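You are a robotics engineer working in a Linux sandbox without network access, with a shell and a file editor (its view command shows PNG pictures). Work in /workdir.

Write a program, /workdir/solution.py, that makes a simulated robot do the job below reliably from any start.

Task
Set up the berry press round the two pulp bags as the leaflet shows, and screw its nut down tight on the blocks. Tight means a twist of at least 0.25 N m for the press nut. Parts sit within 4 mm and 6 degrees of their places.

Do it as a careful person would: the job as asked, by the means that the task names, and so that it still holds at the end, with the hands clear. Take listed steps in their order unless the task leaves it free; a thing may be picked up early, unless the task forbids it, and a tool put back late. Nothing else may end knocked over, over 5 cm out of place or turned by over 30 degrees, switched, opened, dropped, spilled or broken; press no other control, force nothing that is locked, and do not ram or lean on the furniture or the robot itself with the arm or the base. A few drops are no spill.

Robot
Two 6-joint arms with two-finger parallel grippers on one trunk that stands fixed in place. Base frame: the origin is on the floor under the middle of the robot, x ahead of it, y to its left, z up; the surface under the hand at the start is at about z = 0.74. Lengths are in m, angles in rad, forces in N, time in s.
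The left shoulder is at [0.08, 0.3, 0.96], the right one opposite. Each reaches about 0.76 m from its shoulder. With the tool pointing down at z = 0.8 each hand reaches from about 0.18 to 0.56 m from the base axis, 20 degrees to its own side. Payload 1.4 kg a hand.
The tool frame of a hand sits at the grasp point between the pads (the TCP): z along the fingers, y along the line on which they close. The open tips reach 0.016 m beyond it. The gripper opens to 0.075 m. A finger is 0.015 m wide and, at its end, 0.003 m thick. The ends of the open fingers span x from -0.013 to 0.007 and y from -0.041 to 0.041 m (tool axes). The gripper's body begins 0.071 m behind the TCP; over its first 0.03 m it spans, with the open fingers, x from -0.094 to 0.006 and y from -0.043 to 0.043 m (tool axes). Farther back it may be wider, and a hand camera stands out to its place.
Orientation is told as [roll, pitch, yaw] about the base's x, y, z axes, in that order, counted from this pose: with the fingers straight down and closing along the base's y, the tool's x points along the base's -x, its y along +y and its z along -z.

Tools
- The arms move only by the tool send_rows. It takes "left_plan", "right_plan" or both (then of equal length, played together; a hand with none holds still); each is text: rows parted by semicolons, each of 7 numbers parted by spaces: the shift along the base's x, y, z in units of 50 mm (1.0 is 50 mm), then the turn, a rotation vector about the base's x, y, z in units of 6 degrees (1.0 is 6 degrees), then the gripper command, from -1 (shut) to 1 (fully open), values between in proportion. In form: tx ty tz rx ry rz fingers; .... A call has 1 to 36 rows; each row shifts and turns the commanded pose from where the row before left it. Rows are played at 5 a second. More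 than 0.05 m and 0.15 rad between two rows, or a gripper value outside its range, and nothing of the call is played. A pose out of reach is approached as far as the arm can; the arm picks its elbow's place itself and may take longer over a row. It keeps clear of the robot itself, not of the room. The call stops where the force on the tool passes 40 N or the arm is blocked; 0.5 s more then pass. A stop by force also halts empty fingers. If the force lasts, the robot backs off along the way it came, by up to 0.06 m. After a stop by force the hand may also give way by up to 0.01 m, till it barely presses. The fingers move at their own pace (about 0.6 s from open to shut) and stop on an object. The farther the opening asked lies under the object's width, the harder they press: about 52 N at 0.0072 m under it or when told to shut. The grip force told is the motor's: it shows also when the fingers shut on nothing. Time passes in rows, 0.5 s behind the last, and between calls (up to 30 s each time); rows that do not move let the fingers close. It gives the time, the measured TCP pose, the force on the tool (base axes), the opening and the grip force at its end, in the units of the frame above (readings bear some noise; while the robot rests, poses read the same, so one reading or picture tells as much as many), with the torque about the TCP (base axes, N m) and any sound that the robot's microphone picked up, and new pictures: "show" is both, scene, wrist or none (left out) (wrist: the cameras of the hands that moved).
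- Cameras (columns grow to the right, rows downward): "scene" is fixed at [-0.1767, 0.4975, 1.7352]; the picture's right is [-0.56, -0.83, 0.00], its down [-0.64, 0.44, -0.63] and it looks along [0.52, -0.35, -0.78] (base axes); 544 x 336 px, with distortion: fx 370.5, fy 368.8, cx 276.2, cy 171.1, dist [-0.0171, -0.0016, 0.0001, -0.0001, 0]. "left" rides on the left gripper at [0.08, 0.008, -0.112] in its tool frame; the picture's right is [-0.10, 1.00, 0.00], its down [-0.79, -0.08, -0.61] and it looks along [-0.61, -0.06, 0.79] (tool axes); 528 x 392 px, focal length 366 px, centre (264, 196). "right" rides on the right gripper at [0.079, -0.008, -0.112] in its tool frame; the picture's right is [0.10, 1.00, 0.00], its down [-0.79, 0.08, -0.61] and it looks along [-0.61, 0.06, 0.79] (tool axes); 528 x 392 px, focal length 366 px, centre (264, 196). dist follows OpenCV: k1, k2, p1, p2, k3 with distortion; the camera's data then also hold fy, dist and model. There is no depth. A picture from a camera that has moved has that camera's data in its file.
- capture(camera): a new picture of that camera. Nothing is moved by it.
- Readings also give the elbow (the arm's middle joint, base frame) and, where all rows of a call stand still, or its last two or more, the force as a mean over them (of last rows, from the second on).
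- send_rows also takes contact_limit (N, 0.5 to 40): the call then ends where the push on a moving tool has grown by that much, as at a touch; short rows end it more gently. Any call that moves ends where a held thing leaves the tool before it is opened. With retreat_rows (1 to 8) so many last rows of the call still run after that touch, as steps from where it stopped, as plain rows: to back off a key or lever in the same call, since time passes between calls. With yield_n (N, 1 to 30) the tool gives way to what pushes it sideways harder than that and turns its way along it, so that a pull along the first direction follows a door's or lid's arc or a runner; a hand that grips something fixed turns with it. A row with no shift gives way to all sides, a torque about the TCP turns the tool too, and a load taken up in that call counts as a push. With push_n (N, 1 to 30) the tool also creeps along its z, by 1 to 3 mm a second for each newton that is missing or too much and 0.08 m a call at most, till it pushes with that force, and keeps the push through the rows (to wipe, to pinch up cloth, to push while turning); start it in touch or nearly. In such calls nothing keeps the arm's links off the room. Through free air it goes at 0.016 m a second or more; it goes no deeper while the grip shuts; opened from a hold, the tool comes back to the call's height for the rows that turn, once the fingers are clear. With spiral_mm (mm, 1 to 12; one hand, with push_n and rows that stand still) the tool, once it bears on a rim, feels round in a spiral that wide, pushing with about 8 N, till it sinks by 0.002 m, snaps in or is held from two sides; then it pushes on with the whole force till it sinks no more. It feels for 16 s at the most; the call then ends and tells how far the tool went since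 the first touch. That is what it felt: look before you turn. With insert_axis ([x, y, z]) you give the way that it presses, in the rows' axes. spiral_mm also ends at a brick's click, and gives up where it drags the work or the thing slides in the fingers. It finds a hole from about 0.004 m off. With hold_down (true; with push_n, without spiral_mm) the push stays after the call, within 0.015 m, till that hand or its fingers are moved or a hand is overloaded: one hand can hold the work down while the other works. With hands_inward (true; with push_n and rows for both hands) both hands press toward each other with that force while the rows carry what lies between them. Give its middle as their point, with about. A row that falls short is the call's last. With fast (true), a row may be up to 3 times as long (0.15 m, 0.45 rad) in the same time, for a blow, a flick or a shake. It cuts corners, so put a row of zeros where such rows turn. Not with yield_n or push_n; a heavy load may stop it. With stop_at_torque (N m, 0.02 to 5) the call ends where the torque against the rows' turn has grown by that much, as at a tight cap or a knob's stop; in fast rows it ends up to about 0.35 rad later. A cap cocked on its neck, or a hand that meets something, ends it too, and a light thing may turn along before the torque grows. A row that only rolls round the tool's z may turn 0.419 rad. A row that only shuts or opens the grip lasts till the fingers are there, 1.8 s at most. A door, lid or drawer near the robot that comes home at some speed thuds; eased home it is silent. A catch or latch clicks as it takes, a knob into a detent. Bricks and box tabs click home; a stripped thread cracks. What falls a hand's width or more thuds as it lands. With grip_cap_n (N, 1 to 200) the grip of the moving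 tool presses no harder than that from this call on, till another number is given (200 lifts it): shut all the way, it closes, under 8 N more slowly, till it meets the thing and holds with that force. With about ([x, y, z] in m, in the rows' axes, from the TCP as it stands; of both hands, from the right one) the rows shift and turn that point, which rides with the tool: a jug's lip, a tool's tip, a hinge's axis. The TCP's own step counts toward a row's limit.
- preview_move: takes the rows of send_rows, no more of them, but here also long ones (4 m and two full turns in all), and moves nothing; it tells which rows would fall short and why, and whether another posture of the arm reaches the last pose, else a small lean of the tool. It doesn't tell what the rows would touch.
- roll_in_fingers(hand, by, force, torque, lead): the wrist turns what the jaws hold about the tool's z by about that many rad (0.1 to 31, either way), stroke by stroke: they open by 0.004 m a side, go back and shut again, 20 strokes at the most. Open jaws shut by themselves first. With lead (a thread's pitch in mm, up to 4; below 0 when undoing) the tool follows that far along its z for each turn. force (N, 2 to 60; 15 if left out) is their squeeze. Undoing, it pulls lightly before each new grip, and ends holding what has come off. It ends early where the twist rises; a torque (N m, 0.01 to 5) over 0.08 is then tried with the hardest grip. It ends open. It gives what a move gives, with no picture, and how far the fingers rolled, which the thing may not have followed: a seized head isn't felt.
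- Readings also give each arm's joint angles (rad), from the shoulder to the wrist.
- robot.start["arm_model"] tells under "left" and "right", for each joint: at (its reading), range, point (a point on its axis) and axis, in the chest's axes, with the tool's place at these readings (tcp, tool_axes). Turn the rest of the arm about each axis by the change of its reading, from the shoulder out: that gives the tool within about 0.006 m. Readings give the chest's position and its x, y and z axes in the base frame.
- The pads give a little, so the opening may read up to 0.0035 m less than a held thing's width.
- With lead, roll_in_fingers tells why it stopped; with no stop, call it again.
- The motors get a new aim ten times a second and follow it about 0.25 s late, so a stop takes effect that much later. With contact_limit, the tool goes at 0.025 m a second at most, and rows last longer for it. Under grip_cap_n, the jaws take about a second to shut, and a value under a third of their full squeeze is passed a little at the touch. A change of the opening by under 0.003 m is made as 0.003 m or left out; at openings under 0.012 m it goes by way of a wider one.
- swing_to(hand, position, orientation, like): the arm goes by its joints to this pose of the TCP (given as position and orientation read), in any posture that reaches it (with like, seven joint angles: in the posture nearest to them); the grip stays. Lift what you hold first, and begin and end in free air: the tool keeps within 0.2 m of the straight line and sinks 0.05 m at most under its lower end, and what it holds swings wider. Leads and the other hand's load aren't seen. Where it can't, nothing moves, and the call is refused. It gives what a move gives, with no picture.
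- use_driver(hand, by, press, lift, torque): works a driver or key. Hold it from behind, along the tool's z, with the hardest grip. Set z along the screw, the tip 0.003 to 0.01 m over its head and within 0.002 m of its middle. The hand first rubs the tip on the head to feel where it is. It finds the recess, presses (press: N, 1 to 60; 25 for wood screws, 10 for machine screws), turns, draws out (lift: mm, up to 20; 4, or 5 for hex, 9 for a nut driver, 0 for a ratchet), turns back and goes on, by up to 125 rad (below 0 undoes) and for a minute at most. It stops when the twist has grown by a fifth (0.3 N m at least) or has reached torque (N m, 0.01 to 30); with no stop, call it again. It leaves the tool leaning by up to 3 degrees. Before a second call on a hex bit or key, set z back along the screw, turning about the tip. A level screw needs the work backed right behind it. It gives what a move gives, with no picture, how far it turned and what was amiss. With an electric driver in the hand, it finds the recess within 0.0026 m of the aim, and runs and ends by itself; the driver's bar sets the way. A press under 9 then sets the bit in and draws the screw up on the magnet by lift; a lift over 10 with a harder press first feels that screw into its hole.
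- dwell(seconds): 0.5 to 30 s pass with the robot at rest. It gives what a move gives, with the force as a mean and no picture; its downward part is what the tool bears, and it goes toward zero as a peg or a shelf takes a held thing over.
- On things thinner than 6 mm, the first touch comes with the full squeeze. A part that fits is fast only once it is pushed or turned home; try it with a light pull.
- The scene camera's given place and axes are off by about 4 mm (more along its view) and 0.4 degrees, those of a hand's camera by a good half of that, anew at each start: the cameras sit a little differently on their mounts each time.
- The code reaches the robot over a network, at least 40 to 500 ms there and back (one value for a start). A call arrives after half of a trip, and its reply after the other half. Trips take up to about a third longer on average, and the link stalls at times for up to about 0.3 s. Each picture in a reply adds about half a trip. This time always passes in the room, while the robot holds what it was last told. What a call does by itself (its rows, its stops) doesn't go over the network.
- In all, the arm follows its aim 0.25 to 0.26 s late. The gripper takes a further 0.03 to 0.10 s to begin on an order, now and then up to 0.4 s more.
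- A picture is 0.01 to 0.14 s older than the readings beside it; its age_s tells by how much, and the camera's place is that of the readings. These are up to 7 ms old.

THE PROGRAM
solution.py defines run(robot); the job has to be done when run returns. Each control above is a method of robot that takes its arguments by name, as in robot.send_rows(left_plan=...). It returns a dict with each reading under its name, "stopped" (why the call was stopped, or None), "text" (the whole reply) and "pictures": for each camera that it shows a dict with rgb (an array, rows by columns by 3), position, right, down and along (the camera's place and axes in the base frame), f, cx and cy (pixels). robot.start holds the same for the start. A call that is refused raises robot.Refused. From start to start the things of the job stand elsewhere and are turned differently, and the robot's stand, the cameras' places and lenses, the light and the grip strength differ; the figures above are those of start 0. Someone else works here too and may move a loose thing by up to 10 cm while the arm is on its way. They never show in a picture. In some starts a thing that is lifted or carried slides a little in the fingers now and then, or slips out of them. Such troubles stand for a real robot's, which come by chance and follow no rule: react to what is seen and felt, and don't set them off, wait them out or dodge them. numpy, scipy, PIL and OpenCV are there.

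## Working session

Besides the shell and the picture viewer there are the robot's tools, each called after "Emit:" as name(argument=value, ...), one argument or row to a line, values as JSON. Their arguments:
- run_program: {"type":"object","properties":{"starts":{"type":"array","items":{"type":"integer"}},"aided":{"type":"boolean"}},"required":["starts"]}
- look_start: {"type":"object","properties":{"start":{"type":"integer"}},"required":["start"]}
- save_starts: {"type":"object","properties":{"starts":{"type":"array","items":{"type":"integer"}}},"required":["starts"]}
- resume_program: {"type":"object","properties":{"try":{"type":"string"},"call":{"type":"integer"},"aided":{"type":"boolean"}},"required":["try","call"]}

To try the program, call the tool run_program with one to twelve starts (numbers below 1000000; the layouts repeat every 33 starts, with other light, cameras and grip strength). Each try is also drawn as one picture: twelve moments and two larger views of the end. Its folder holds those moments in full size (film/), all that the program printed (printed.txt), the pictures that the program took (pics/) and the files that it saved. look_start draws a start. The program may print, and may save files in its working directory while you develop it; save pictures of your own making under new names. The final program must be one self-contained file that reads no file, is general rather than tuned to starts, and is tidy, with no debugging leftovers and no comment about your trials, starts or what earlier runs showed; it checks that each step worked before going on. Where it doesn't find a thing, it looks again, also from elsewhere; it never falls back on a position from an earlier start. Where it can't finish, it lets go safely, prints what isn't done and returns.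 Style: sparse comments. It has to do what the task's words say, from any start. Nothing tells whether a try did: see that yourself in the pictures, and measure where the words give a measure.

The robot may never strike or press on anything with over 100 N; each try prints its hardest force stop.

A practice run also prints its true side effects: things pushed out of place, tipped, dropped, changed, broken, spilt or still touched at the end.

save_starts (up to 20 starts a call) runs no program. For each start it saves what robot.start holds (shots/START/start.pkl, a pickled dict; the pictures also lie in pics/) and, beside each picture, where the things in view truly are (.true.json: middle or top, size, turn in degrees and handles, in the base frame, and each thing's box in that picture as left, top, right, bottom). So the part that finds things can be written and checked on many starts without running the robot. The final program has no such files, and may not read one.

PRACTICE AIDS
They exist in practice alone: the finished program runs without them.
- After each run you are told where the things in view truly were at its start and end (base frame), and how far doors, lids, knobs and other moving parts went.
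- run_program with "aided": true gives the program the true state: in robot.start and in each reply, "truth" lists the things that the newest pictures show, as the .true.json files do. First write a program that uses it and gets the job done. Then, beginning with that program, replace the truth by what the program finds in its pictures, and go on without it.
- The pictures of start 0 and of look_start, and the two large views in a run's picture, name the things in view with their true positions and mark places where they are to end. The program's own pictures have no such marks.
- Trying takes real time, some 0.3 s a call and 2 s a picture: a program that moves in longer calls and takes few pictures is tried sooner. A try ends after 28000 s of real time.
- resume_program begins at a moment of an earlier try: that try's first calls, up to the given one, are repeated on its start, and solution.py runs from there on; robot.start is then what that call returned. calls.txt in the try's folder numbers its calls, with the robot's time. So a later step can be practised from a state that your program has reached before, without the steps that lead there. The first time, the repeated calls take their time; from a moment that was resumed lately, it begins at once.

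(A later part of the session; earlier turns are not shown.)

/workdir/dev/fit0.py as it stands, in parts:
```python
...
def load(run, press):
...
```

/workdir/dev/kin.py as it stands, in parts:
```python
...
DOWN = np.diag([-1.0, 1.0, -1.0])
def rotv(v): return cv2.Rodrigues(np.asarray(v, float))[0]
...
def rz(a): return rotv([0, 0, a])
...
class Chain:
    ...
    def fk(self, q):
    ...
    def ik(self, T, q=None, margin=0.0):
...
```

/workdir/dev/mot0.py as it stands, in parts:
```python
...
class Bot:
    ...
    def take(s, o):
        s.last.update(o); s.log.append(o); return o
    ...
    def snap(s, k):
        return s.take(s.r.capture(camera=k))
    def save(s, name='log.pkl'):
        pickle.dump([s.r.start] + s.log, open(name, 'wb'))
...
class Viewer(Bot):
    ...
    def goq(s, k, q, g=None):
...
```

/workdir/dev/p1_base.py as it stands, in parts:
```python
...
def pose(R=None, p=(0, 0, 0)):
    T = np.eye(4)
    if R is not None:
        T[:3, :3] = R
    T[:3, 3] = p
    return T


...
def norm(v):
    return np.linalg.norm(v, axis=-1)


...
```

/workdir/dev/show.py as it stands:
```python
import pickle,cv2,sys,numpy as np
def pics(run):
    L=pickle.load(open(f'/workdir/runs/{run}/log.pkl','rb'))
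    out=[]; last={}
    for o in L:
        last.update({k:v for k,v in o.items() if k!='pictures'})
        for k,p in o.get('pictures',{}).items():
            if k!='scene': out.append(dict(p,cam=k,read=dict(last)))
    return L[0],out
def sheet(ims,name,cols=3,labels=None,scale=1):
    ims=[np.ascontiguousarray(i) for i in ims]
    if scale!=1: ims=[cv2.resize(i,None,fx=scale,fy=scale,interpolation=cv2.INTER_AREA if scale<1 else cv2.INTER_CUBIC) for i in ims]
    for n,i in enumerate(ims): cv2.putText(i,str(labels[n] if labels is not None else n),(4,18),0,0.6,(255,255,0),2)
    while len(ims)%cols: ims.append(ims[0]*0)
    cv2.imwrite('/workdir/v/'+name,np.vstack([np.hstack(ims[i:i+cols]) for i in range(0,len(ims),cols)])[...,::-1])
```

```bash
cd /workdir/dev; ls ../runs; python - <<'EOF'
import pickle,numpy as np,json,glob
np.set_printoptions(precision=4,suppress=True,linewidth=200)
for s in (0,7):
    st=pickle.load(open(f'/workdir/shots/{s}/start.pkl','rb'))
    m=st['arm_model']['right']
    for k in m: print(k,np.array(m[k]).round(4).tolist())
    print(st['chest position'],st['right_position'])
d=pickle.load(open('ba2.pkl','rb')); print(type(d))
try:
    for k,v in (d[0] if isinstance(d,(tuple,list)) else d).items(): print(k,{a:round(float(b),1) for a,b in v.items()} if isinstance(v,dict) else type(v))
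except Exception as e: print(e)
f=sorted(glob.glob('/workdir/shots/2/pics/*.true.json')); print(f)
print(open(f[-1]).read()[:1500])
EOF
cat fit0.py ba.py
```

```text
003_start0
004_start0
005_start0
006_start0
007_start4
008_start0
008_start7
at [-0.0016, 0.4714, 0.0, 1.6212, 1.0409, 1.5636, -0.0082]
range [[-2.5831, 3.0194], [-1.5359, 2.0595], [0.0, 0.0], [0.0349, 3.0543], [-1.5359, 1.5359], [0.0349, 3.1067], [-2.0595, 2.0595]]
point [[0.06, -0.3, -0.0409], [0.08, -0.3, 0.0], [0.08, -0.3, 0.0], [0.1999, -0.3002, 0.2352], [0.4422, -0.3006, 0.1651], [0.4823, -0.3006, 0.0914], [0.4431, -0.3003, 0.0558]]
axis [[0.0, 0.0, 1.0], [0.0015, 1.0, 0.0], [0.0, 0.0, 0.0], [0.0015, 1.0, 0.0], [0.0015, 1.0, 0.0], [-1.0, 0.0015, -0.0081], [0.0081, 0.0072, -0.9999]]
import sys, pickle, time; sys.path.insert(0,'/workdir/dev')
from par import *
from show import pics, sheet
from kin import rpy_to_R
KIND={'pulp bag':('bag',36),'basket half':('half',38),'half-round board':('board',37),'press block':('block',0),'press nut':('nut',0),'staple holder':('holder',0)}
def load(run, press):
    s,P=pics(run); objs=[['press',flat(press[0],press[1],TABLE,press[2]*DEG),None]]
    for t in s['truth']:
        if t['name'] in KIND:
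            k,off=KIND[t['name']]; objs.append([k,flat(*t['centre'][:2],TABLE,t['yaw']*DEG)@flat(-off*MM,0,0),t])
    tone={k:table_tone(s['pictures'][k]['rgb']) for k in SIDES}
    views=[]
    for p in P:
        t=table_tone(p['rgb']); k=p['cam']
        if t is None: continue
        v=View(p,np.r_[tone[k][:2],t[2]]); v.side=k; v.r=p['read']; v.eye=v.read.copy(); v.objs=objs
        v.chance=v.chance.astype(np.float16).astype(np.float32)
        v.tool=pose(rpy_to_R(v.r[k+'_orientation']),v.r[k+'_position']); v.X=inv(v.tool)@v.read
        views.append(v)
    return s,objs,views
def hand(v):
    T=v.eye@inv(v.X); o=v.r[v.side+'_opening']
    return [(FING[1],T@flat(0,o/2,0)),(FING[-1],T@flat(0,-o/2,0)),(PALM,T)]
if __name__=='__main__':
    s,objs,views=load('006_start0',(0.49,0,-10))
    SH={k:build(k,PAR[k]) for k in PAR}
    t=time.time(); ims=[]
    for i in (6,16,25,31,47,17):
        v=views[i]; ims.append(overlay(v,v.eye,[(SH[k],T) for k,T,_ in objs]+hand(v),1))
    print(time.time()-t)
    pal=np.array([[80,120,255],[255,0,0],[255,0,255],[160,100,40],[255,255,0],[30,30,30],[200,200,200],[0,255,0]],np.float32)
    ims+=[(views[i].chance@pal).astype(np.uint8) for i in (6,16,25,31,47,17)]
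    sheet(ims,'a.png',3)
from fit0 import *
import scipy.sparse as sp, scipy.sparse.linalg as sla, copy
def ba(sets, par, reach, free=True, sig=None, kinds=None, verbose=True, fixed=()):
    SH={k:build(k,par[k]) for k in par}
    names=[(k,n) for k in par for n in par[k] if (k,n) not in fixed] if free else []
    dV={}
    for k,n in names:
        h=0.01; dV[k,n]=(build(k,{**par[k],n:par[k][n]+h}).verts-SH[k].verts)/h
    views=[v for s in sets for v in s[1]]; objs=[o for s in sets for o in s[0]]
    oi={id(o):i for i,o in enumerate(objs)}
    N0=6*len(views); N1=N0+3*len(objs); N=N1+len(names)
    data=[]
    for vi,v in enumerate(views):
        r=Render(v,v.eye,[(SH[o[0]],o[1]) for o in v.objs]+hand(v))
        for k,o in enumerate(v.objs):
            if kinds and o[0] not in kinds: continue
            e=r.edges(k,4.0)
            if e is None: continue
            W=apply(o[1],e['points']); C=apply(inv(v.eye),W); pix=v.project(C)
            st,off=v.matches(pix,e,reach); n=e['normal']
            g=(np.c_[n,-(n*C[:,:2]).sum(1)/C[:,2]]*v.f/C[:,2:])@v.eye[:3,:3].T
            cols=list(range(6*vi,6*vi+6))+list(range(N0+3*oi[id(o)],N0+3*oi[id(o)]+3))
            J=[-g,-np.cross(W-v.eye[:3,3],g),g[:,:2],np.cross(W-o[1][:3,3],g)[:,2:]]
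            for j,(kk,nn) in enumerate(names):
                if kk==o[0]:
                    d=dV[kk,nn][e['ends'][:,0]]*(1-e['t'])+dV[kk,nn][e['ends'][:,1]]*e['t']
                    J.append(((d@o[1][:3,:3].T)*g).sum(1)[:,None]); cols.append(N1+j)
            data.append((np.array(cols),np.hstack(J),st,off,o[0],vi,np.clip(0.3/C[:,2],0,1)**2))
    H0=np.zeros(N); b0=np.zeros(N)
    for vi,v in enumerate(views):
        w=1/np.r_[[8*MM]*3,[2*DEG]*3]**2; H0[6*vi:6*vi+6]=w; b0[6*vi:6*vi+6]=w*gap(v.eye,v.read)
    for i,o in enumerate(objs):
        a=N0+3*i
        if o[2] is None: H0[a:a+3]=1/np.r_[.02,.02,.2]**2
        else:
            S=SH[o[0]]; c=apply(o[1],S.centre); w=1/np.r_[.1*MM,.1*MM,.1*DEG]**2; H0[a:a+3]=w
            b0[a:a+3]=w*np.r_[np.array(o[2]['centre'][:2])-c[:2],wrap(o[2]['yaw']*DEG-yaw_of(o[1]))]
    for j,(k,n) in enumerate(names): H0[N1+j]=1/(0.02 if n=='spa' else 0.3)**2
    x=np.zeros(N)
    for s in np.geomspace(reach*0.7,sig or max(0.7,reach/8),7):
        H=np.diag(H0); b=b0.copy(); stats={}
        for cols,J,st,off,kind,vi,wd in data:
            r=off-(J@x[cols])[:,None]; w=st*np.exp(-0.5*(r/s)**2); tot=w.sum(1)
            tgt=(w*off).sum(1)/(tot+1e-9); ww=tot/(tot+0.15)/s**2*0.3*wd
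            H[np.ix_(cols,cols)]+=J.T@(J*ww[:,None]); b[cols]+=J.T@(ww*tgt)
            stats.setdefault(kind,[]).append(tot/(tot+0.15)); stats.setdefault(vi,[]).append(tot/(tot+0.15))
        x=np.linalg.solve(H,b)
    for vi,v in enumerate(views):
        v.eye=nudged(v.eye,x[6*vi:6*vi+6]); v.q=np.concatenate(stats.get(vi,[[0]])).mean(); v.H=H[6*vi:6*vi+6,6*vi:6*vi+6]
    for i,o in enumerate(objs): d=x[N0+3*i:N0+3*i+3]; o[1]=nudged(o[1],np.r_[d[:2],0,0,0,d[2]])
    for j,(k,n) in enumerate(names): par[k][n]+=x[N1+j]
    if verbose: print(reach,{k:round(np.concatenate(s).mean(),2) for k,s in stats.items() if isinstance(k,str)},[(o[1][:2,3].round(4),round(yaw_of(o[1])/DEG,1)) for o in objs if o[0]=='press'])
if __name__=='__main__':
    sets=[load('006_start0',(0.503,0.022,5))[1:],load('007_start4',(0.505,-0.085,-10))[1:]]
    for s in sets:
        keep=[]
        for v in s[1]:
            if all(np.abs(gap(v.read,u.read)).max()>0.02 for u in keep): keep.append(v)
        s[1][:]=keep
    par=copy.deepcopy(PAR)
    for reach in (40,30,24,16): ba(sets,par,reach,False)
    for reach in (16,12,12,10,8,8,6,6,5,5,4,4): ba(sets,par,reach,True)
    for k in par: print(k,{n:round(float(x),2) for n,x in par[k].items()})
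    views=[v for s in sets for v in s[1]]
    print([(i,round(float(v.q),2)) for i,v in enumerate(views)])
    for v in views: v.chance=v.chance.astype(np.float16)
    pickle.dump((sets,par),open('/workdir/dev/ba.pkl','wb'))
    SH={k:build(k,par[k]) for k in par}
    V=[v for v in views if np.hypot(*(v.project(apply(inv(v.eye),v.objs[0][1][:3,3]))-(264,150)))<170][:6]
    sheet([overlay(v,v.eye,[(SH[k],T) for k,T,_ in v.objs]+hand(v),1.5) for v in V],'a.png',2)Traceback (most recent call last):
  File "<stdin>", line 6, in <module>
numpy._core._exceptions._UFuncOutputCastingError: Cannot cast ufunc 'multiply' output from dtype('float64') to dtype('bool') with casting rule 'same_kind'
```

```bash
cd /workdir/dev; python - <<'EOF'
import pickle,numpy as np,json,glob,sys
sys.path.insert(0,'.')
from par import *
np.set_printoptions(precision=4,suppress=True,linewidth=200)
for s in (0,7):
    st=pickle.load(open(f'/workdir/shots/{s}/start.pkl','rb'))
    m=st['arm_model']['right']
    print({k:v for k,v in m.items() if k in('tcp','tool_axes','point')})
    print(st['chest position'],st['right_position'])
import __main__
d=pickle.load(open('ba2.pkl','rb')); print(type(d))
for k,v in d[1].items(): print(k,{a:round(float(b),1) for a,b in v.items()})
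f=sorted(glob.glob('/workdir/shots/2/pics/*.true.json')); print(f)
t=json.load(open(f[-1])); print(str(t)[:1200])
z=[]
for i in range(33):
    for f in glob.glob(f'/workdir/shots/{i}/pics/*.true.json'):
        t=json.load(open(f)); t=t if isinstance(t,list) else list(t.values())[0]
        z+=[a['foot_top_z'][0] for a in t if a['name']=='press block']
print(min(z),max(z))
EOF
ls ../runs/004_start0 ../runs/005_start0 ../runs/004_start0/pics | head -80
```

```text
{'point': [[0.06, -0.3, -0.0409], [0.08, -0.3, 0.0], [0.08, -0.3, 0.0], [0.1999, -0.3002, 0.2352], [0.4422, -0.3006, 0.1651], [0.4823, -0.3006, 0.0914], [0.4431, -0.3003, 0.0558]], 'tcp': [0.4001, -0.2997, -0.0755], 'tool_axes': [[-0.9999, -0.0067, -0.0081], [-0.0068, 1.0, 0.0071], [0.0081, 0.0072, -0.9999]]}
[-0.0, -0.0001, 0.9599] [0.4, -0.2998, 0.8845]
{'point': [[0.06, -0.3, -0.0409], [0.08, -0.2999, 0.0], [0.08, -0.2999, 0.0], [0.1999, -0.2998, 0.2352], [0.4422, -0.2994, 0.1651], [0.4813, -0.2994, 0.0909], [0.4417, -0.2992, 0.0558]], 'tcp': [0.3971, -0.2988, -0.075], 'tool_axes': [[-0.9999, -0.0116, 0.0045], [-0.0115, 0.9999, 0.007], [-0.0046, 0.007, -1.0]]}
[0.0002, 0.0, 0.9597] [0.397, -0.2988, 0.8848]
<class 'tuple'>
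press {'Ro': 105.1, 'Rb': 97.2, 'Ri': 100.9, 'Rf': 100.7, 'zb': 34.2, 'zt': 54.0, 'zf': 39.1, 'Rp': 63.8, 'zp': 42.4, 'rib': 81.5, 'ribw': 1.0, 'ribz': 47.8, 'rs': 7.6, 'zs': 193.0, 'rc': 5.7, 'zc': 4.0, 'f0': 105.0, 'f1': 121.1, 'fw': 13.9, 'fz': 6.4, 'l0': 78.0, 'l1': 88.4, 'lw': 10.9, 'sp0': 103.8, 'spz': 38.8, 'spl': 24.7, 'spa': 0.3, 'spr': 7.8, 'z0': 0.3}
half {'ri': 66.2, 'ro': 74.8, 'w': 10.5, 'a': 22.0, 'h': 94.7, 'b0': 14.2, 'b1': 26.3, 'b2': 66.3, 'b3': 78.4, 'rb': 77.7, 'ba': 85.4, 'sx': 11.5, 'sy': 83.2, 'sr': 6.8, 'si': 4.6, 's0': 59.7, 's1': 79.4, 'z0': 1.2}
board {'R': 63.1, 'x0': 8.9, 't': 14.0, 'b0': 25.4, 'b1': 42.6, 'bl': 40.7, 'h': 35.8, 'z0': 0.7}
bag {'R0': 56.0, 'R1': 61.5, 'R2': 62.3, 'R3': 59.8, 'R4': 51.1, 'z1': 12.1, 'z2': 44.1, 'z3': 57.4, 'h': 62.0, 'x0': 17.4, 'x1': 10.8, 'x2': 10.6, 'x3': 12.6, 'x4': 17.5, 'z0': 0.5}
nut {'R': 34.1, 't': 5.9, 'r': 16.9, 'h': 36.0, 'ri': 8.2, 'az': 26.2, 'ar': 5.0, 'bx': 53.0, 'br': 8.3, 'z0': 0.3}
block {'l': 54.7, 'w': 12.8, 'h': 25.8, 'z0': 1.0}
holder {'l': 55.9, 'w': 20.0, 'h': 27.9, 'sx': 33.0, 'sl': 16.2, 'sw': 4.3, 'sh': 47.8, 'z0': 0.5}
['/workdir/shots/2/pics/000_left.true.json', '/workdir/shots/2/pics/000_right.true.json', '/workdir/shots/2/pics/000_scene.true.json']
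{'time_s': 0.0, 'things': [{'name': 'pulp bag', 'centre': [0.526, -0.211, 0.771], 'size': [0.052, 0.123, 0.062], 'yaw': 114.0, 'tilt': 0, 'foot_top_z': [0.74, 0.802], 'box': [328, 142, 360, 169]}, {'name': 'basket half', 'centre': [0.72, -0.116, 0.787], 'size': [0.072, 0.181, 0.095], 'yaw': 87.0, 'tilt': 0, 'foot_top_z': [0.74, 0.835], 'box': [279, 106, 310, 147]}, {'name': 'brass staple', 'centre': [0.392, -0.268, 0.766], 'size': [0.034, 0.01, 0.044], 'yaw': -83.0, 'tilt': 0, 'foot_top_z': [0.744, 0.788], 'box': [372, 171, 381, 180]}, {'name': 'half-round board', 'centre': [0.427, 0.126, 0.758], 'size': [0.054, 0.126, 0.036], 'yaw': 83.0, 'tilt': 0, 'foot_top_z': [0.74, 0.776], 'box': [274, 204, 291, 237]}, {'name': 'press block', 'centre': [0.369, -0.387, 0.753], 'size': [0.11, 0.026, 0.026], 'yaw': -71.0, 'tilt': 0, 'foot_top_z': [0.74, 0.766], 'box': [394, 157, 416, 184]}, {'name': 'pulp bag', 'centre': [0.622, 0.169, 0.771], 'size': [0.052, 0.123, 0.062], 'yaw': 69.0, 'tilt': 0, 'foot_top_z': [0.74, 0.802], 'box': [230, 165, 245, 189]}, {'name': 'basket half', 'centre': [0.588, 0.335, 0.787], 'size': [0.072, 0.181, 0.095], 'yaw': 29.0, 'tilt': 0, 'foot_top_z': [0.74, 0.835], '
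../runs/004_start0:
calls.txt
film
film.png
log.pkl
pics
printed.txt
solution.py

../runs/004_start0/pics:
000_left.json
000_left.png
000_right.json
000_right.png
000_scene.json
000_scene.png
003_left.json
003_left.png
006_left.json
006_left.png
008_left.json
008_left.png
010_left.json
010_left.png
012_left.json
012_left.png
015_left.json
015_left.png
017_left.json
017_left.png
019_left.json
019_left.png
021_left.json
021_left.png

../runs/005_start0:
calls.txt
film
film.png
log.pkl
pics
printed.txt
solution.pyTraceback (most recent call last):
  File "<stdin>", line 19, in <module>
TypeError: 'float' object is not iterable
```

```bash
cd /workdir/dev; python - <<'EOF'
from show import *
for r in ('003_start0','005_start0'):
    try:
        s,P=pics(r); print(r,len(P))
    except Exception as e: print(r,e)
s,P=pics('005_start0')
sheet([(255*(p['rgb']/255.)**.6).astype(np.uint8) for p in P[2:]][:12],'a.png',4,scale=0.85)
s,P=pics('004_start0')
cv2.imwrite('/workdir/v/b.png',cv2.resize(P[-1]['rgb'],None,fx=2.5,fy=2.5,interpolation=cv2.INTER_CUBIC)[...,::-1])
EOF
cat ../runs/005_start0/solution.py
```

```text
003_start0 13
005_start0 2
import sys, os
sys.path.insert(0, '/workdir/dev')
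from mot0 import *
import io, contextlib
def run(robot):
    b = Bot(robot); k = 'right'; c = b.ch[k]
    rec = []
    def goq(q, hold=0, **kw):
        with contextlib.redirect_stdout(io.StringIO()):
            o = b.go(k, c.fk(q)[0], hold=hold, **kw)
        qm = c.ik(b.T(k), b.q(k))[0]
        rec.append((q.copy(), qm, o))
        print(((q - q0) * 1000).round(1), ((qm - q) * 1000).round(1), o[k + '_contact_force'], o[k + '_wrist_torque'], ((qm - b.q(k)) * 1000).round(0))
    q0 = c.ik(b.tp(k, [0.47, -0.1, 0.96], -25))[0]
    goq(q0)
    s = np.array([1, 1, -1, -1, 1, 1.])
    for a in [5, 10, 15, 20, 25, 30, 35, 40, 45, 50, 50, 45, 40, 35, 30, 25, 20, 15, 10, 5, 0, -5, -10, -15, 40, -15, 80, -15]:
        goq(q0 + s * a * 1e-3)
    for amp in [0.03, 0.02]:
        for sg in [1, -1]:
            goq(q0 + sg * s * 0.05)
            rows = []; A = b.cmd[k]
            for a in amp * np.array([-1, 0.8, -0.6, 0.45, -0.3, 0.2, -0.1, 0]):
                T = c.fk(q0 + sg * s * a)[0]
                rows.append(list((T[:3, 3] - A[:3, 3]) / 0.05) + list(logr(T[:3, :3] @ A[:3, :3].T) / np.radians(6)) + [1]); A = T
            b.take(robot.send_rows(right_plan=';'.join(' '.join('%.5f' % x for x in r) for r in rows))); b.cmd[k] = A
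            print('dither', ((c.ik(b.T(k), b.q(k))[0] - q0) * 1000).round(1))
    goq(q0 + s * 0.05); goq(q0 + s * 0.05, hold=10)
    T = c.fk(q0)[0]
    o = b.take(robot.swing_to(hand=k, position=list(T[:3, 3]), orientation=list(R_to_rpy(T[:3, :3])))); b.cmd[k] = T
    print(o['text'])
    print('swing', ((c.ik(b.T(k), b.q(k))[0] - q0) * 1000).round(1))
    goq(q0); goq(q0 + s * 0.05); goq(q0)
    print(robot.preview_move(right_plan='1 0 0 0 0 0 1;8 0 0 0 0 0 1'))
    b.save()Traceback (most recent call last):
  File "<stdin>", line 7, in <module>
  File "/workdir/dev/show.py", line 15, in sheet
    cv2.imwrite('/workdir/v/'+name,np.vstack([np.hstack(ims[i:i+cols]) for i in range(0,len(ims),cols)])[...,::-1])
                                   ~~~~~~~~~^^^^^^^^^^^^^^^^^^^^^^^^^^^^^^^^^^^^^^^^^^^^^^^^^^^^^^^^^^^^
    return _nx.concatenate(arrs, 0, dtype=dtype, casting=casting)
           ~~~~~~~~~~~~~~~^^^^^^^^^^^^^^^^^^^^^^^^^^^^^^^^^^^^^^^
ValueError: need at least one array to concatenate
```

View /workdir/v/a.png

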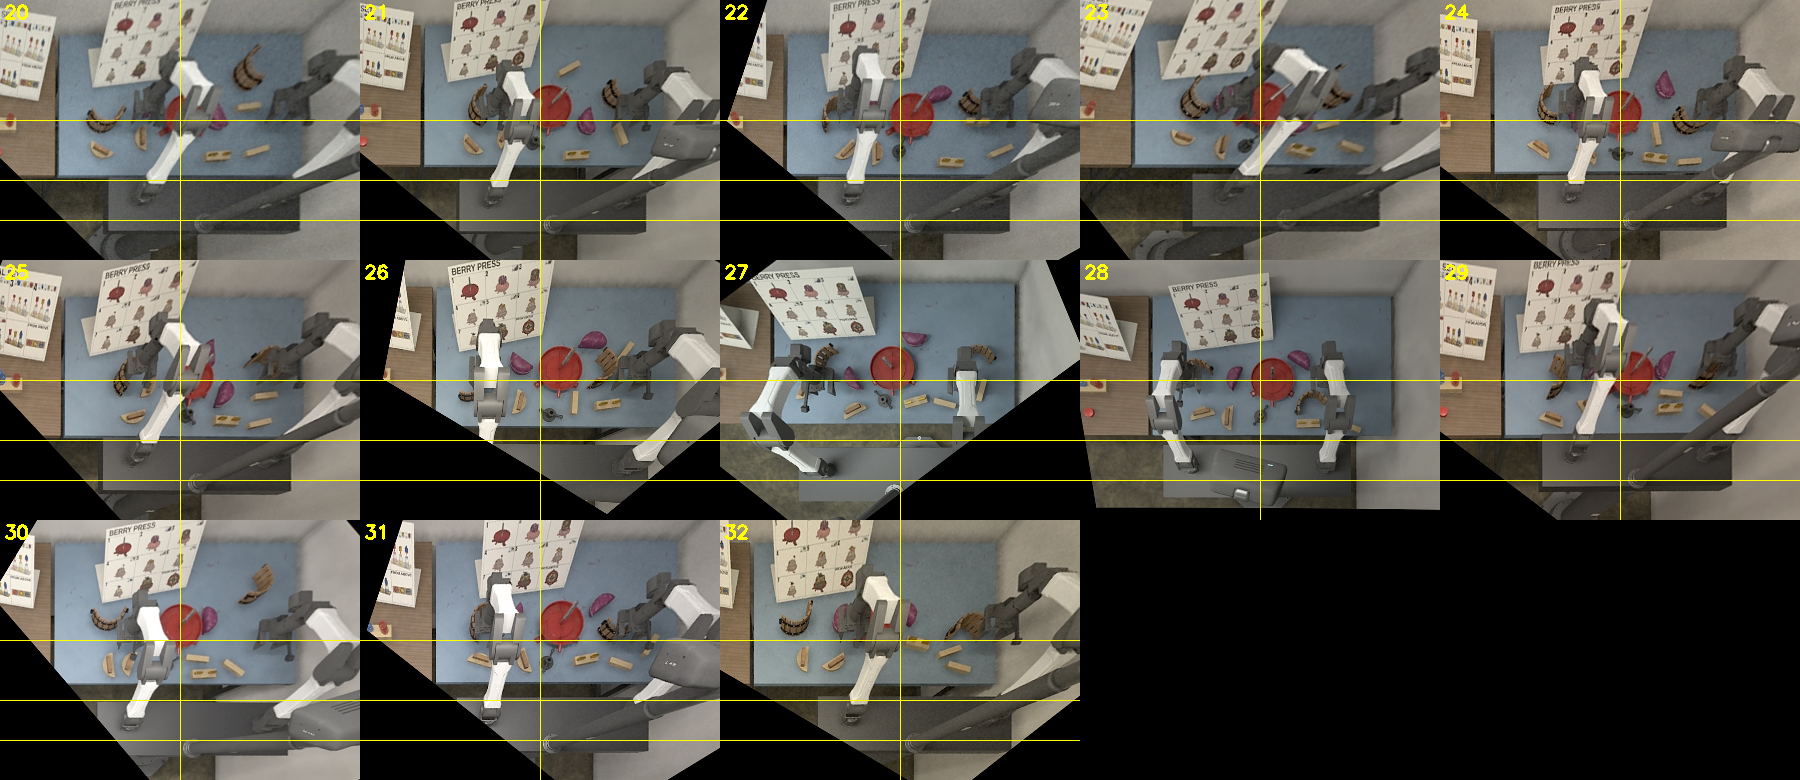

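View /workdir/v/b.png

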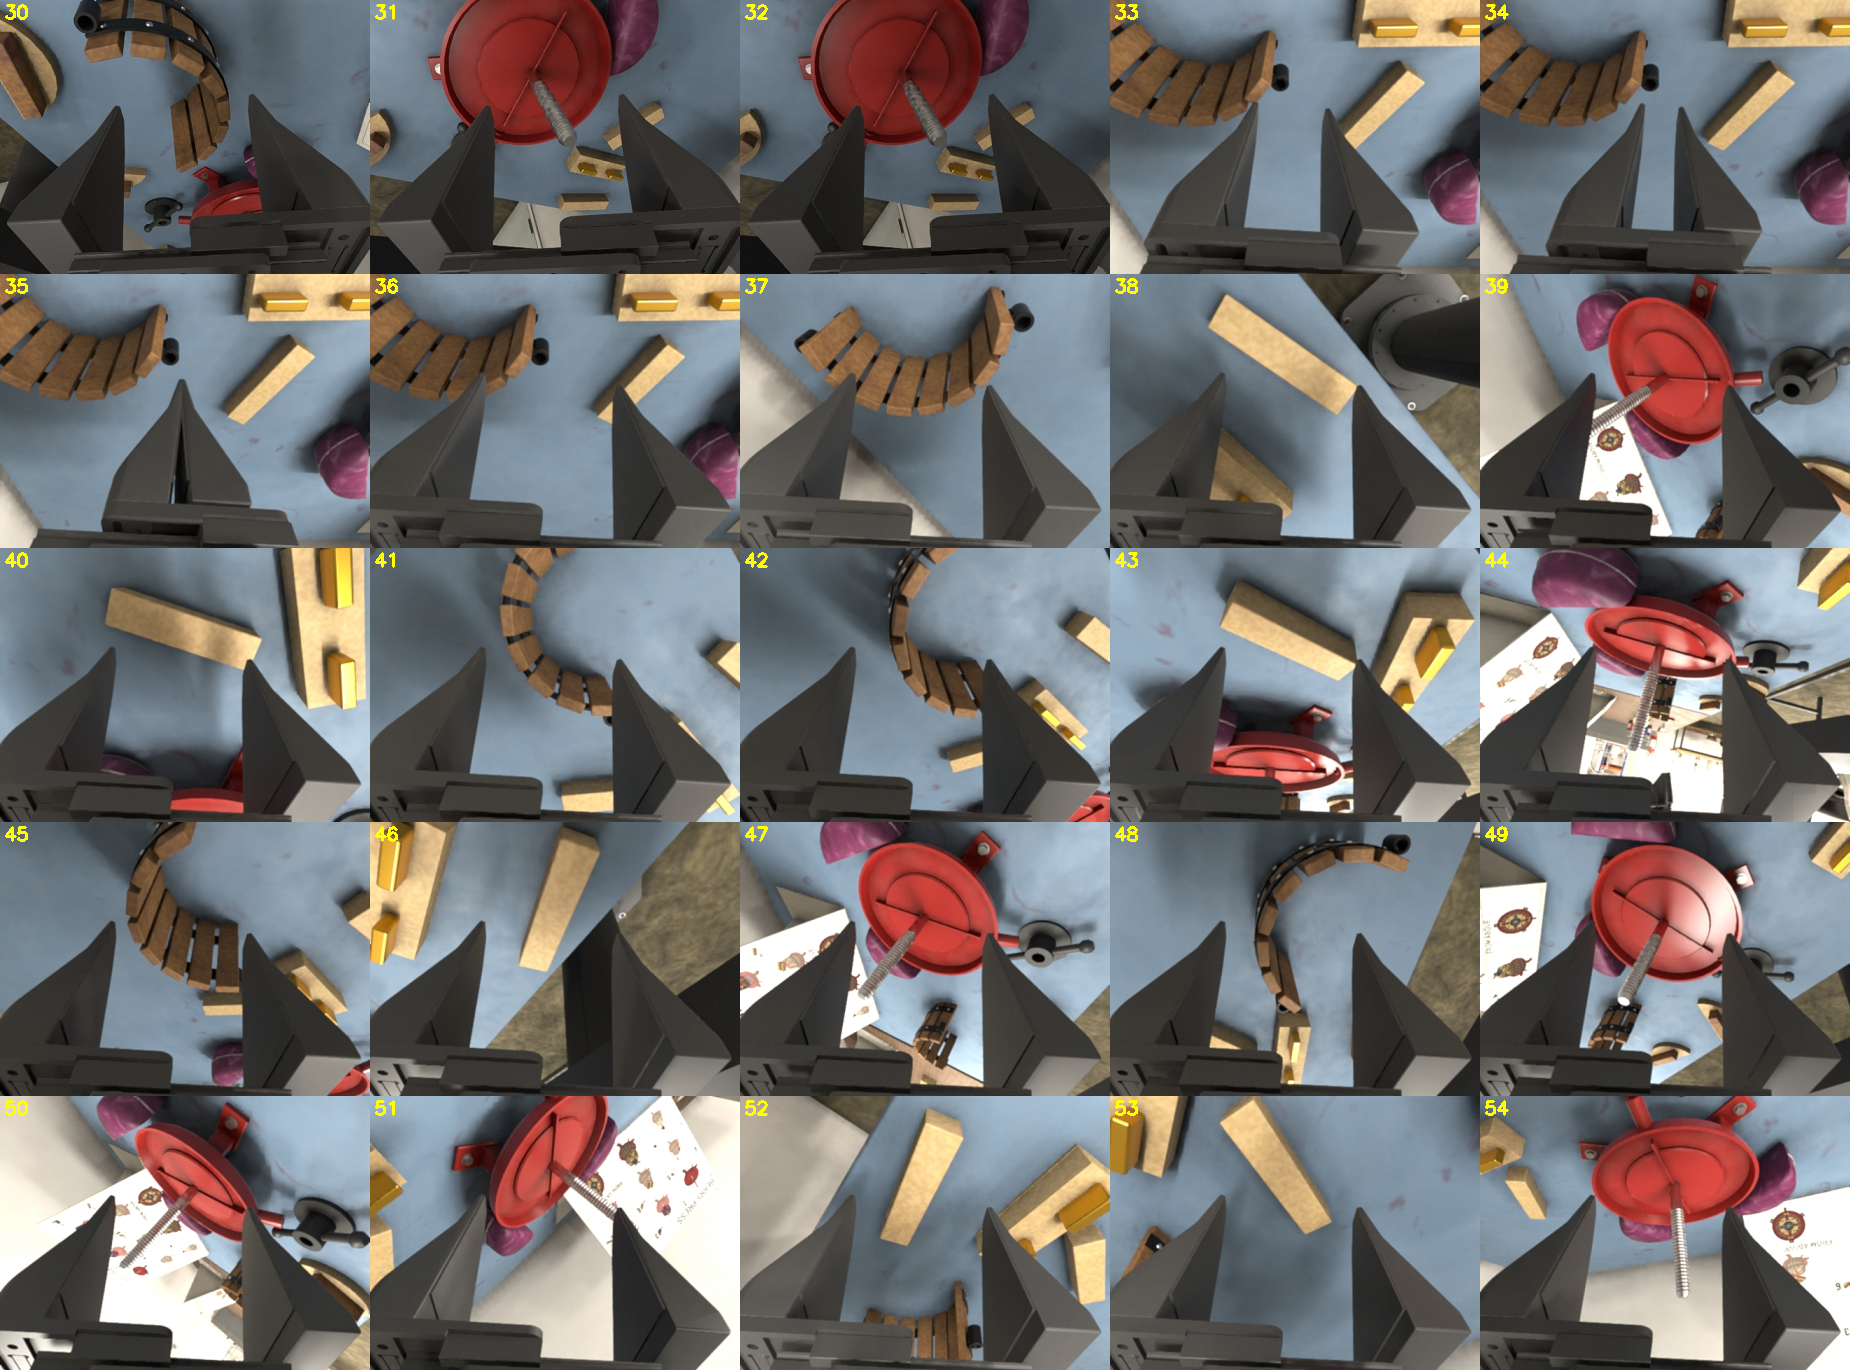

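```bash
cd /workdir/dev; python - <<'EOF'
from show import *
s,P=pics('004_start0')
a=cv2.resize(P[-1]['rgb'][::-1,::-1],None,fx=2,fy=2,interpolation=cv2.INTER_CUBIC)
cv2.imwrite('/workdir/v/a.png',a[...,::-1]); print(len(P))
s,P=pics('003_start0')
sheet([(255*(p['rgb']/255.)**.6).astype(np.uint8) for p in P[1:]][:12],'b.png',4,scale=0.6)
EOF
```

```text
11
```

View /workdir/v/a.png

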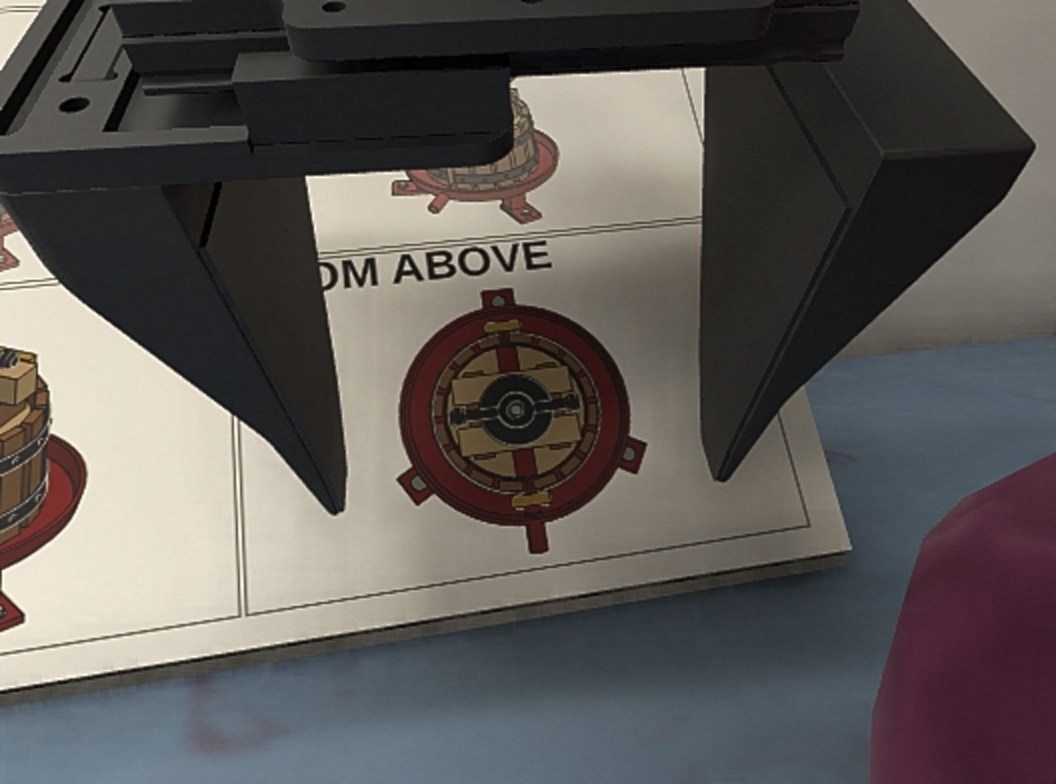

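View /workdir/v/b.png

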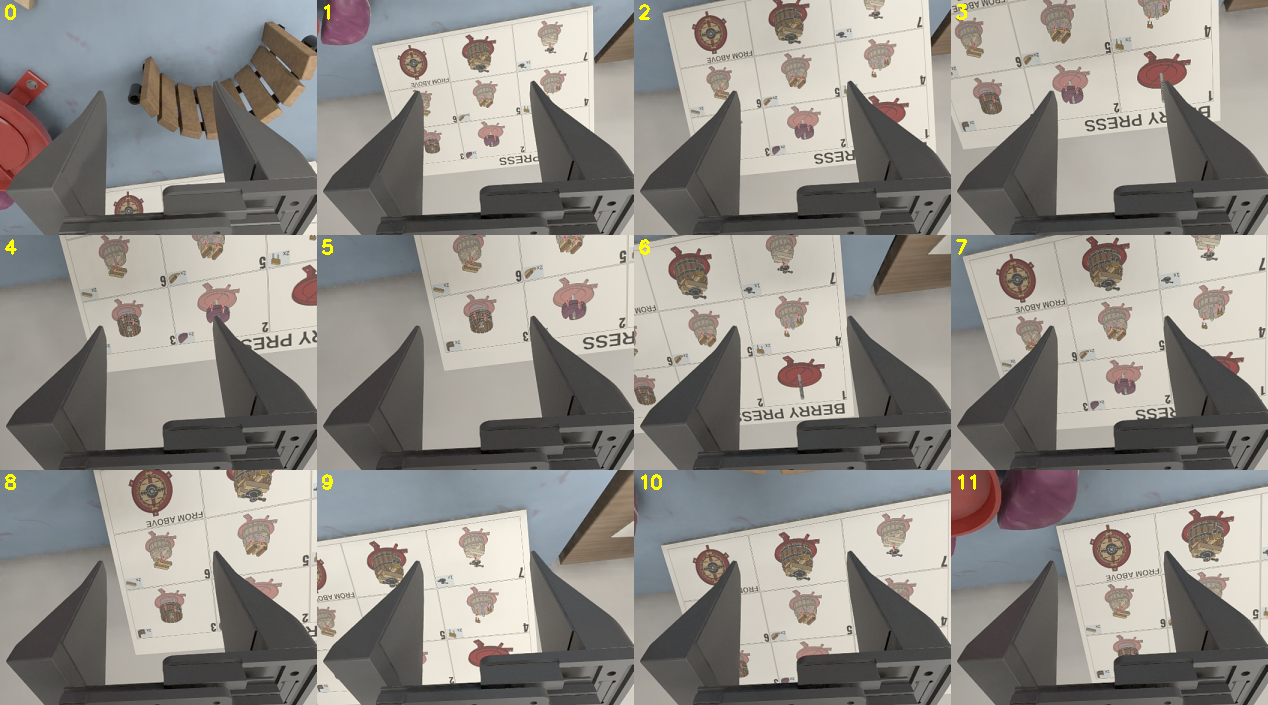

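```bash
cd /workdir; cat > solution.py <<'EOF'
import sys, os
sys.path.insert(0, '/workdir/dev')
from mot0 import *
def run(robot):
    b = Viewer(robot)
    L, R = b.ch['left'], b.ch['right']
    # left camera looks level towards -y
    best = None
    def aim(k, eye, target):
        out = []
        u = np.array(eye) - target; u /= np.linalg.norm(u)
        v = np.array([0, (110 - 196) / 366, 1]); v /= np.linalg.norm(v)
        for a in np.linspace(0, 2 * np.pi, 36):
            Rm = rotv(u * a) @ Rot.align_vectors([-u], [v])[0].as_matrix()
            q, ok = b.ch[k].ik(pose(Rm, eye) @ np.linalg.inv(b.X[k]), margin=0.1)
            if ok: out.append((b.ch[k].fk(q)[0][2, 2], tuple(q)))
        return np.array(min(out)[1]) if out else None
    P = np.array([0.36, -0.13, 1.08])
    q = aim('left', [0.34, 0.17, 1.09], P); print(q)
    b.goq('left', q)
    for roll, pitch, g in ((0, 0, 1), (0, 0, -1), (-50, 0, 1), (-95, 0, 1), (50, 0, 1), (85, 0, 0), (0, -45, 0)):
        T = pose(rz(np.radians(roll)) @ rotv([0, np.radians(pitch), 0]) @ DOWN, P - [0, 0, 0.085])
        q, ok = R.ik(T, margin=0.05); print(ok)
        if ok: b.goq('right', q, g); b.take(robot.send_rows(right_plan='0 0 0 0 0 0 %f' % g)); b.snap('left')
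    b.goq('right', R.q0, 1); b.goq('left', L.q0)
    b.save()
EOF
cd dev; python - <<'EOF'
from show import *
s,P=pics('004_start0')
a=cv2.resize(P[-1]['rgb'][::-1,::-1],None,fx=2,fy=2,interpolation=cv2.INTER_CUBIC)
src=np.float32([[497.5,302],[420,484],[630,453.5],[515.5,410]])
# panel edges -> vanishing points
def line(p,q): return np.cross([*p,1],[*q,1])
Lb=line((247,615),(808,526)); Lt=line((330,258),(700,223)); Ll=line((247,615),(241,420)); Lr=line((808,526),(781,410))
c=[np.cross(*x) for x in ((Lt,Ll),(Lt,Lr),(Lb,Lr),(Lb,Ll))]; c=np.float32([x[:2]/x[2] for x in c])
H=cv2.getPerspectiveTransform(c,np.float32([[0,0],[1400,0],[1400,960],[0,960]])-np.float32([200,0]))
cv2.imwrite('/workdir/v/a.png',cv2.warpPerspective(a,H,(1000,960),flags=cv2.INTER_CUBIC)[...,::-1])
EOF
```

```text
(no output)
```

Emit:
run_program(
  starts=[0],
  aided=true,
)

```text
start 0: the program ran to its end; ended at 30 s after 21 calls; force stops 0; side effects: none; picture: runs/009_start0/film.png
truly, at the start (base frame, m): pulp bag middle [0.599, -0.063, 0.771], turned -63.0 degrees; basket half middle [0.405, -0.395, 0.787], turned -22.0 degrees; brass staple middle [0.378, -0.218, 0.766], turned -86.0 degrees; half-round board middle [0.283, 0.182, 0.758], turned -121.0 degrees; press block middle [0.277, -0.225, 0.753], turned -76.0 degrees; pulp bag middle [0.565, 0.147, 0.771], turned 44.0 degrees; basket half middle [0.453, 0.357, 0.787], turned 7.0 degrees; brass staple middle [0.374, -0.152, 0.766], turned -86.0 degrees; half-round board middle [0.31, 0.388, 0.758], turned -17.0 degrees; press block middle [0.475, -0.201, 0.753], turned 152.0 degrees; press nut middle [0.332, 0.041, 0.758], turned -142.0 degrees; staple holder middle [0.376, -0.185, 0.754],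 turned -86.0 degrees; leaflet middle [0.769, 0.327, 0.873], turned -87.0 degrees
truly, at the end (base frame, m): pulp bag middle [0.599, -0.063, 0.771], turned -63.0 degrees; basket half middle [0.405, -0.395, 0.787], turned -22.0 degrees; brass staple middle [0.378, -0.218, 0.766], turned -86.0 degrees; press block middle [0.277, -0.225, 0.753], turned -76.0 degrees; pulp bag middle [0.565, 0.147, 0.771], turned 44.0 degrees; basket half middle [0.453, 0.357, 0.787], turned 7.0 degrees; brass staple middle [0.374, -0.152, 0.766], turned -86.0 degrees; half-round board middle [0.31, 0.388, 0.758], turned -17.0 degrees; press block middle [0.475, -0.201, 0.753], turned 152.0 degrees; press nut middle [0.332, 0.041, 0.758], turned -142.0 degrees; staple holder middle [0.376, -0.185, 0.754], turned -86.0 degrees; leaflet middle [0.769, 0.327, 0.873], turned -87.0 degrees
[ 0.43316837  0.01929602  1.57179283  0.80586484  0.64883127 -0.55514946]
True
True
True
False
True
True
True
```

View /workdir/v/a.png

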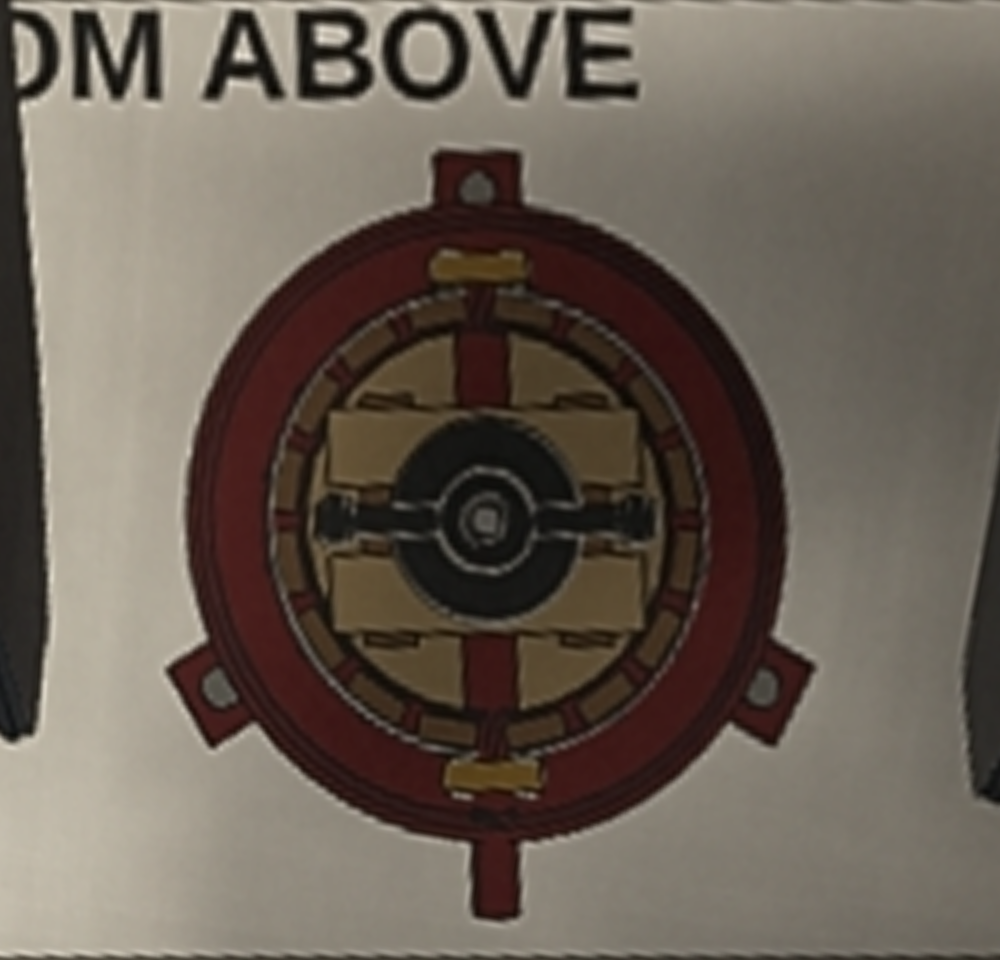

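```bash
cd /workdir/dev; python - <<'EOF'
from show import *
s,P=pics('009_start0')
sheet([(255*(p['rgb'][::-1,::-1]/255.)**.6).astype(np.uint8) for p in P[2:]][:6],'a.png',3,scale=1.2)
EOF
```

```text
(no output)
```

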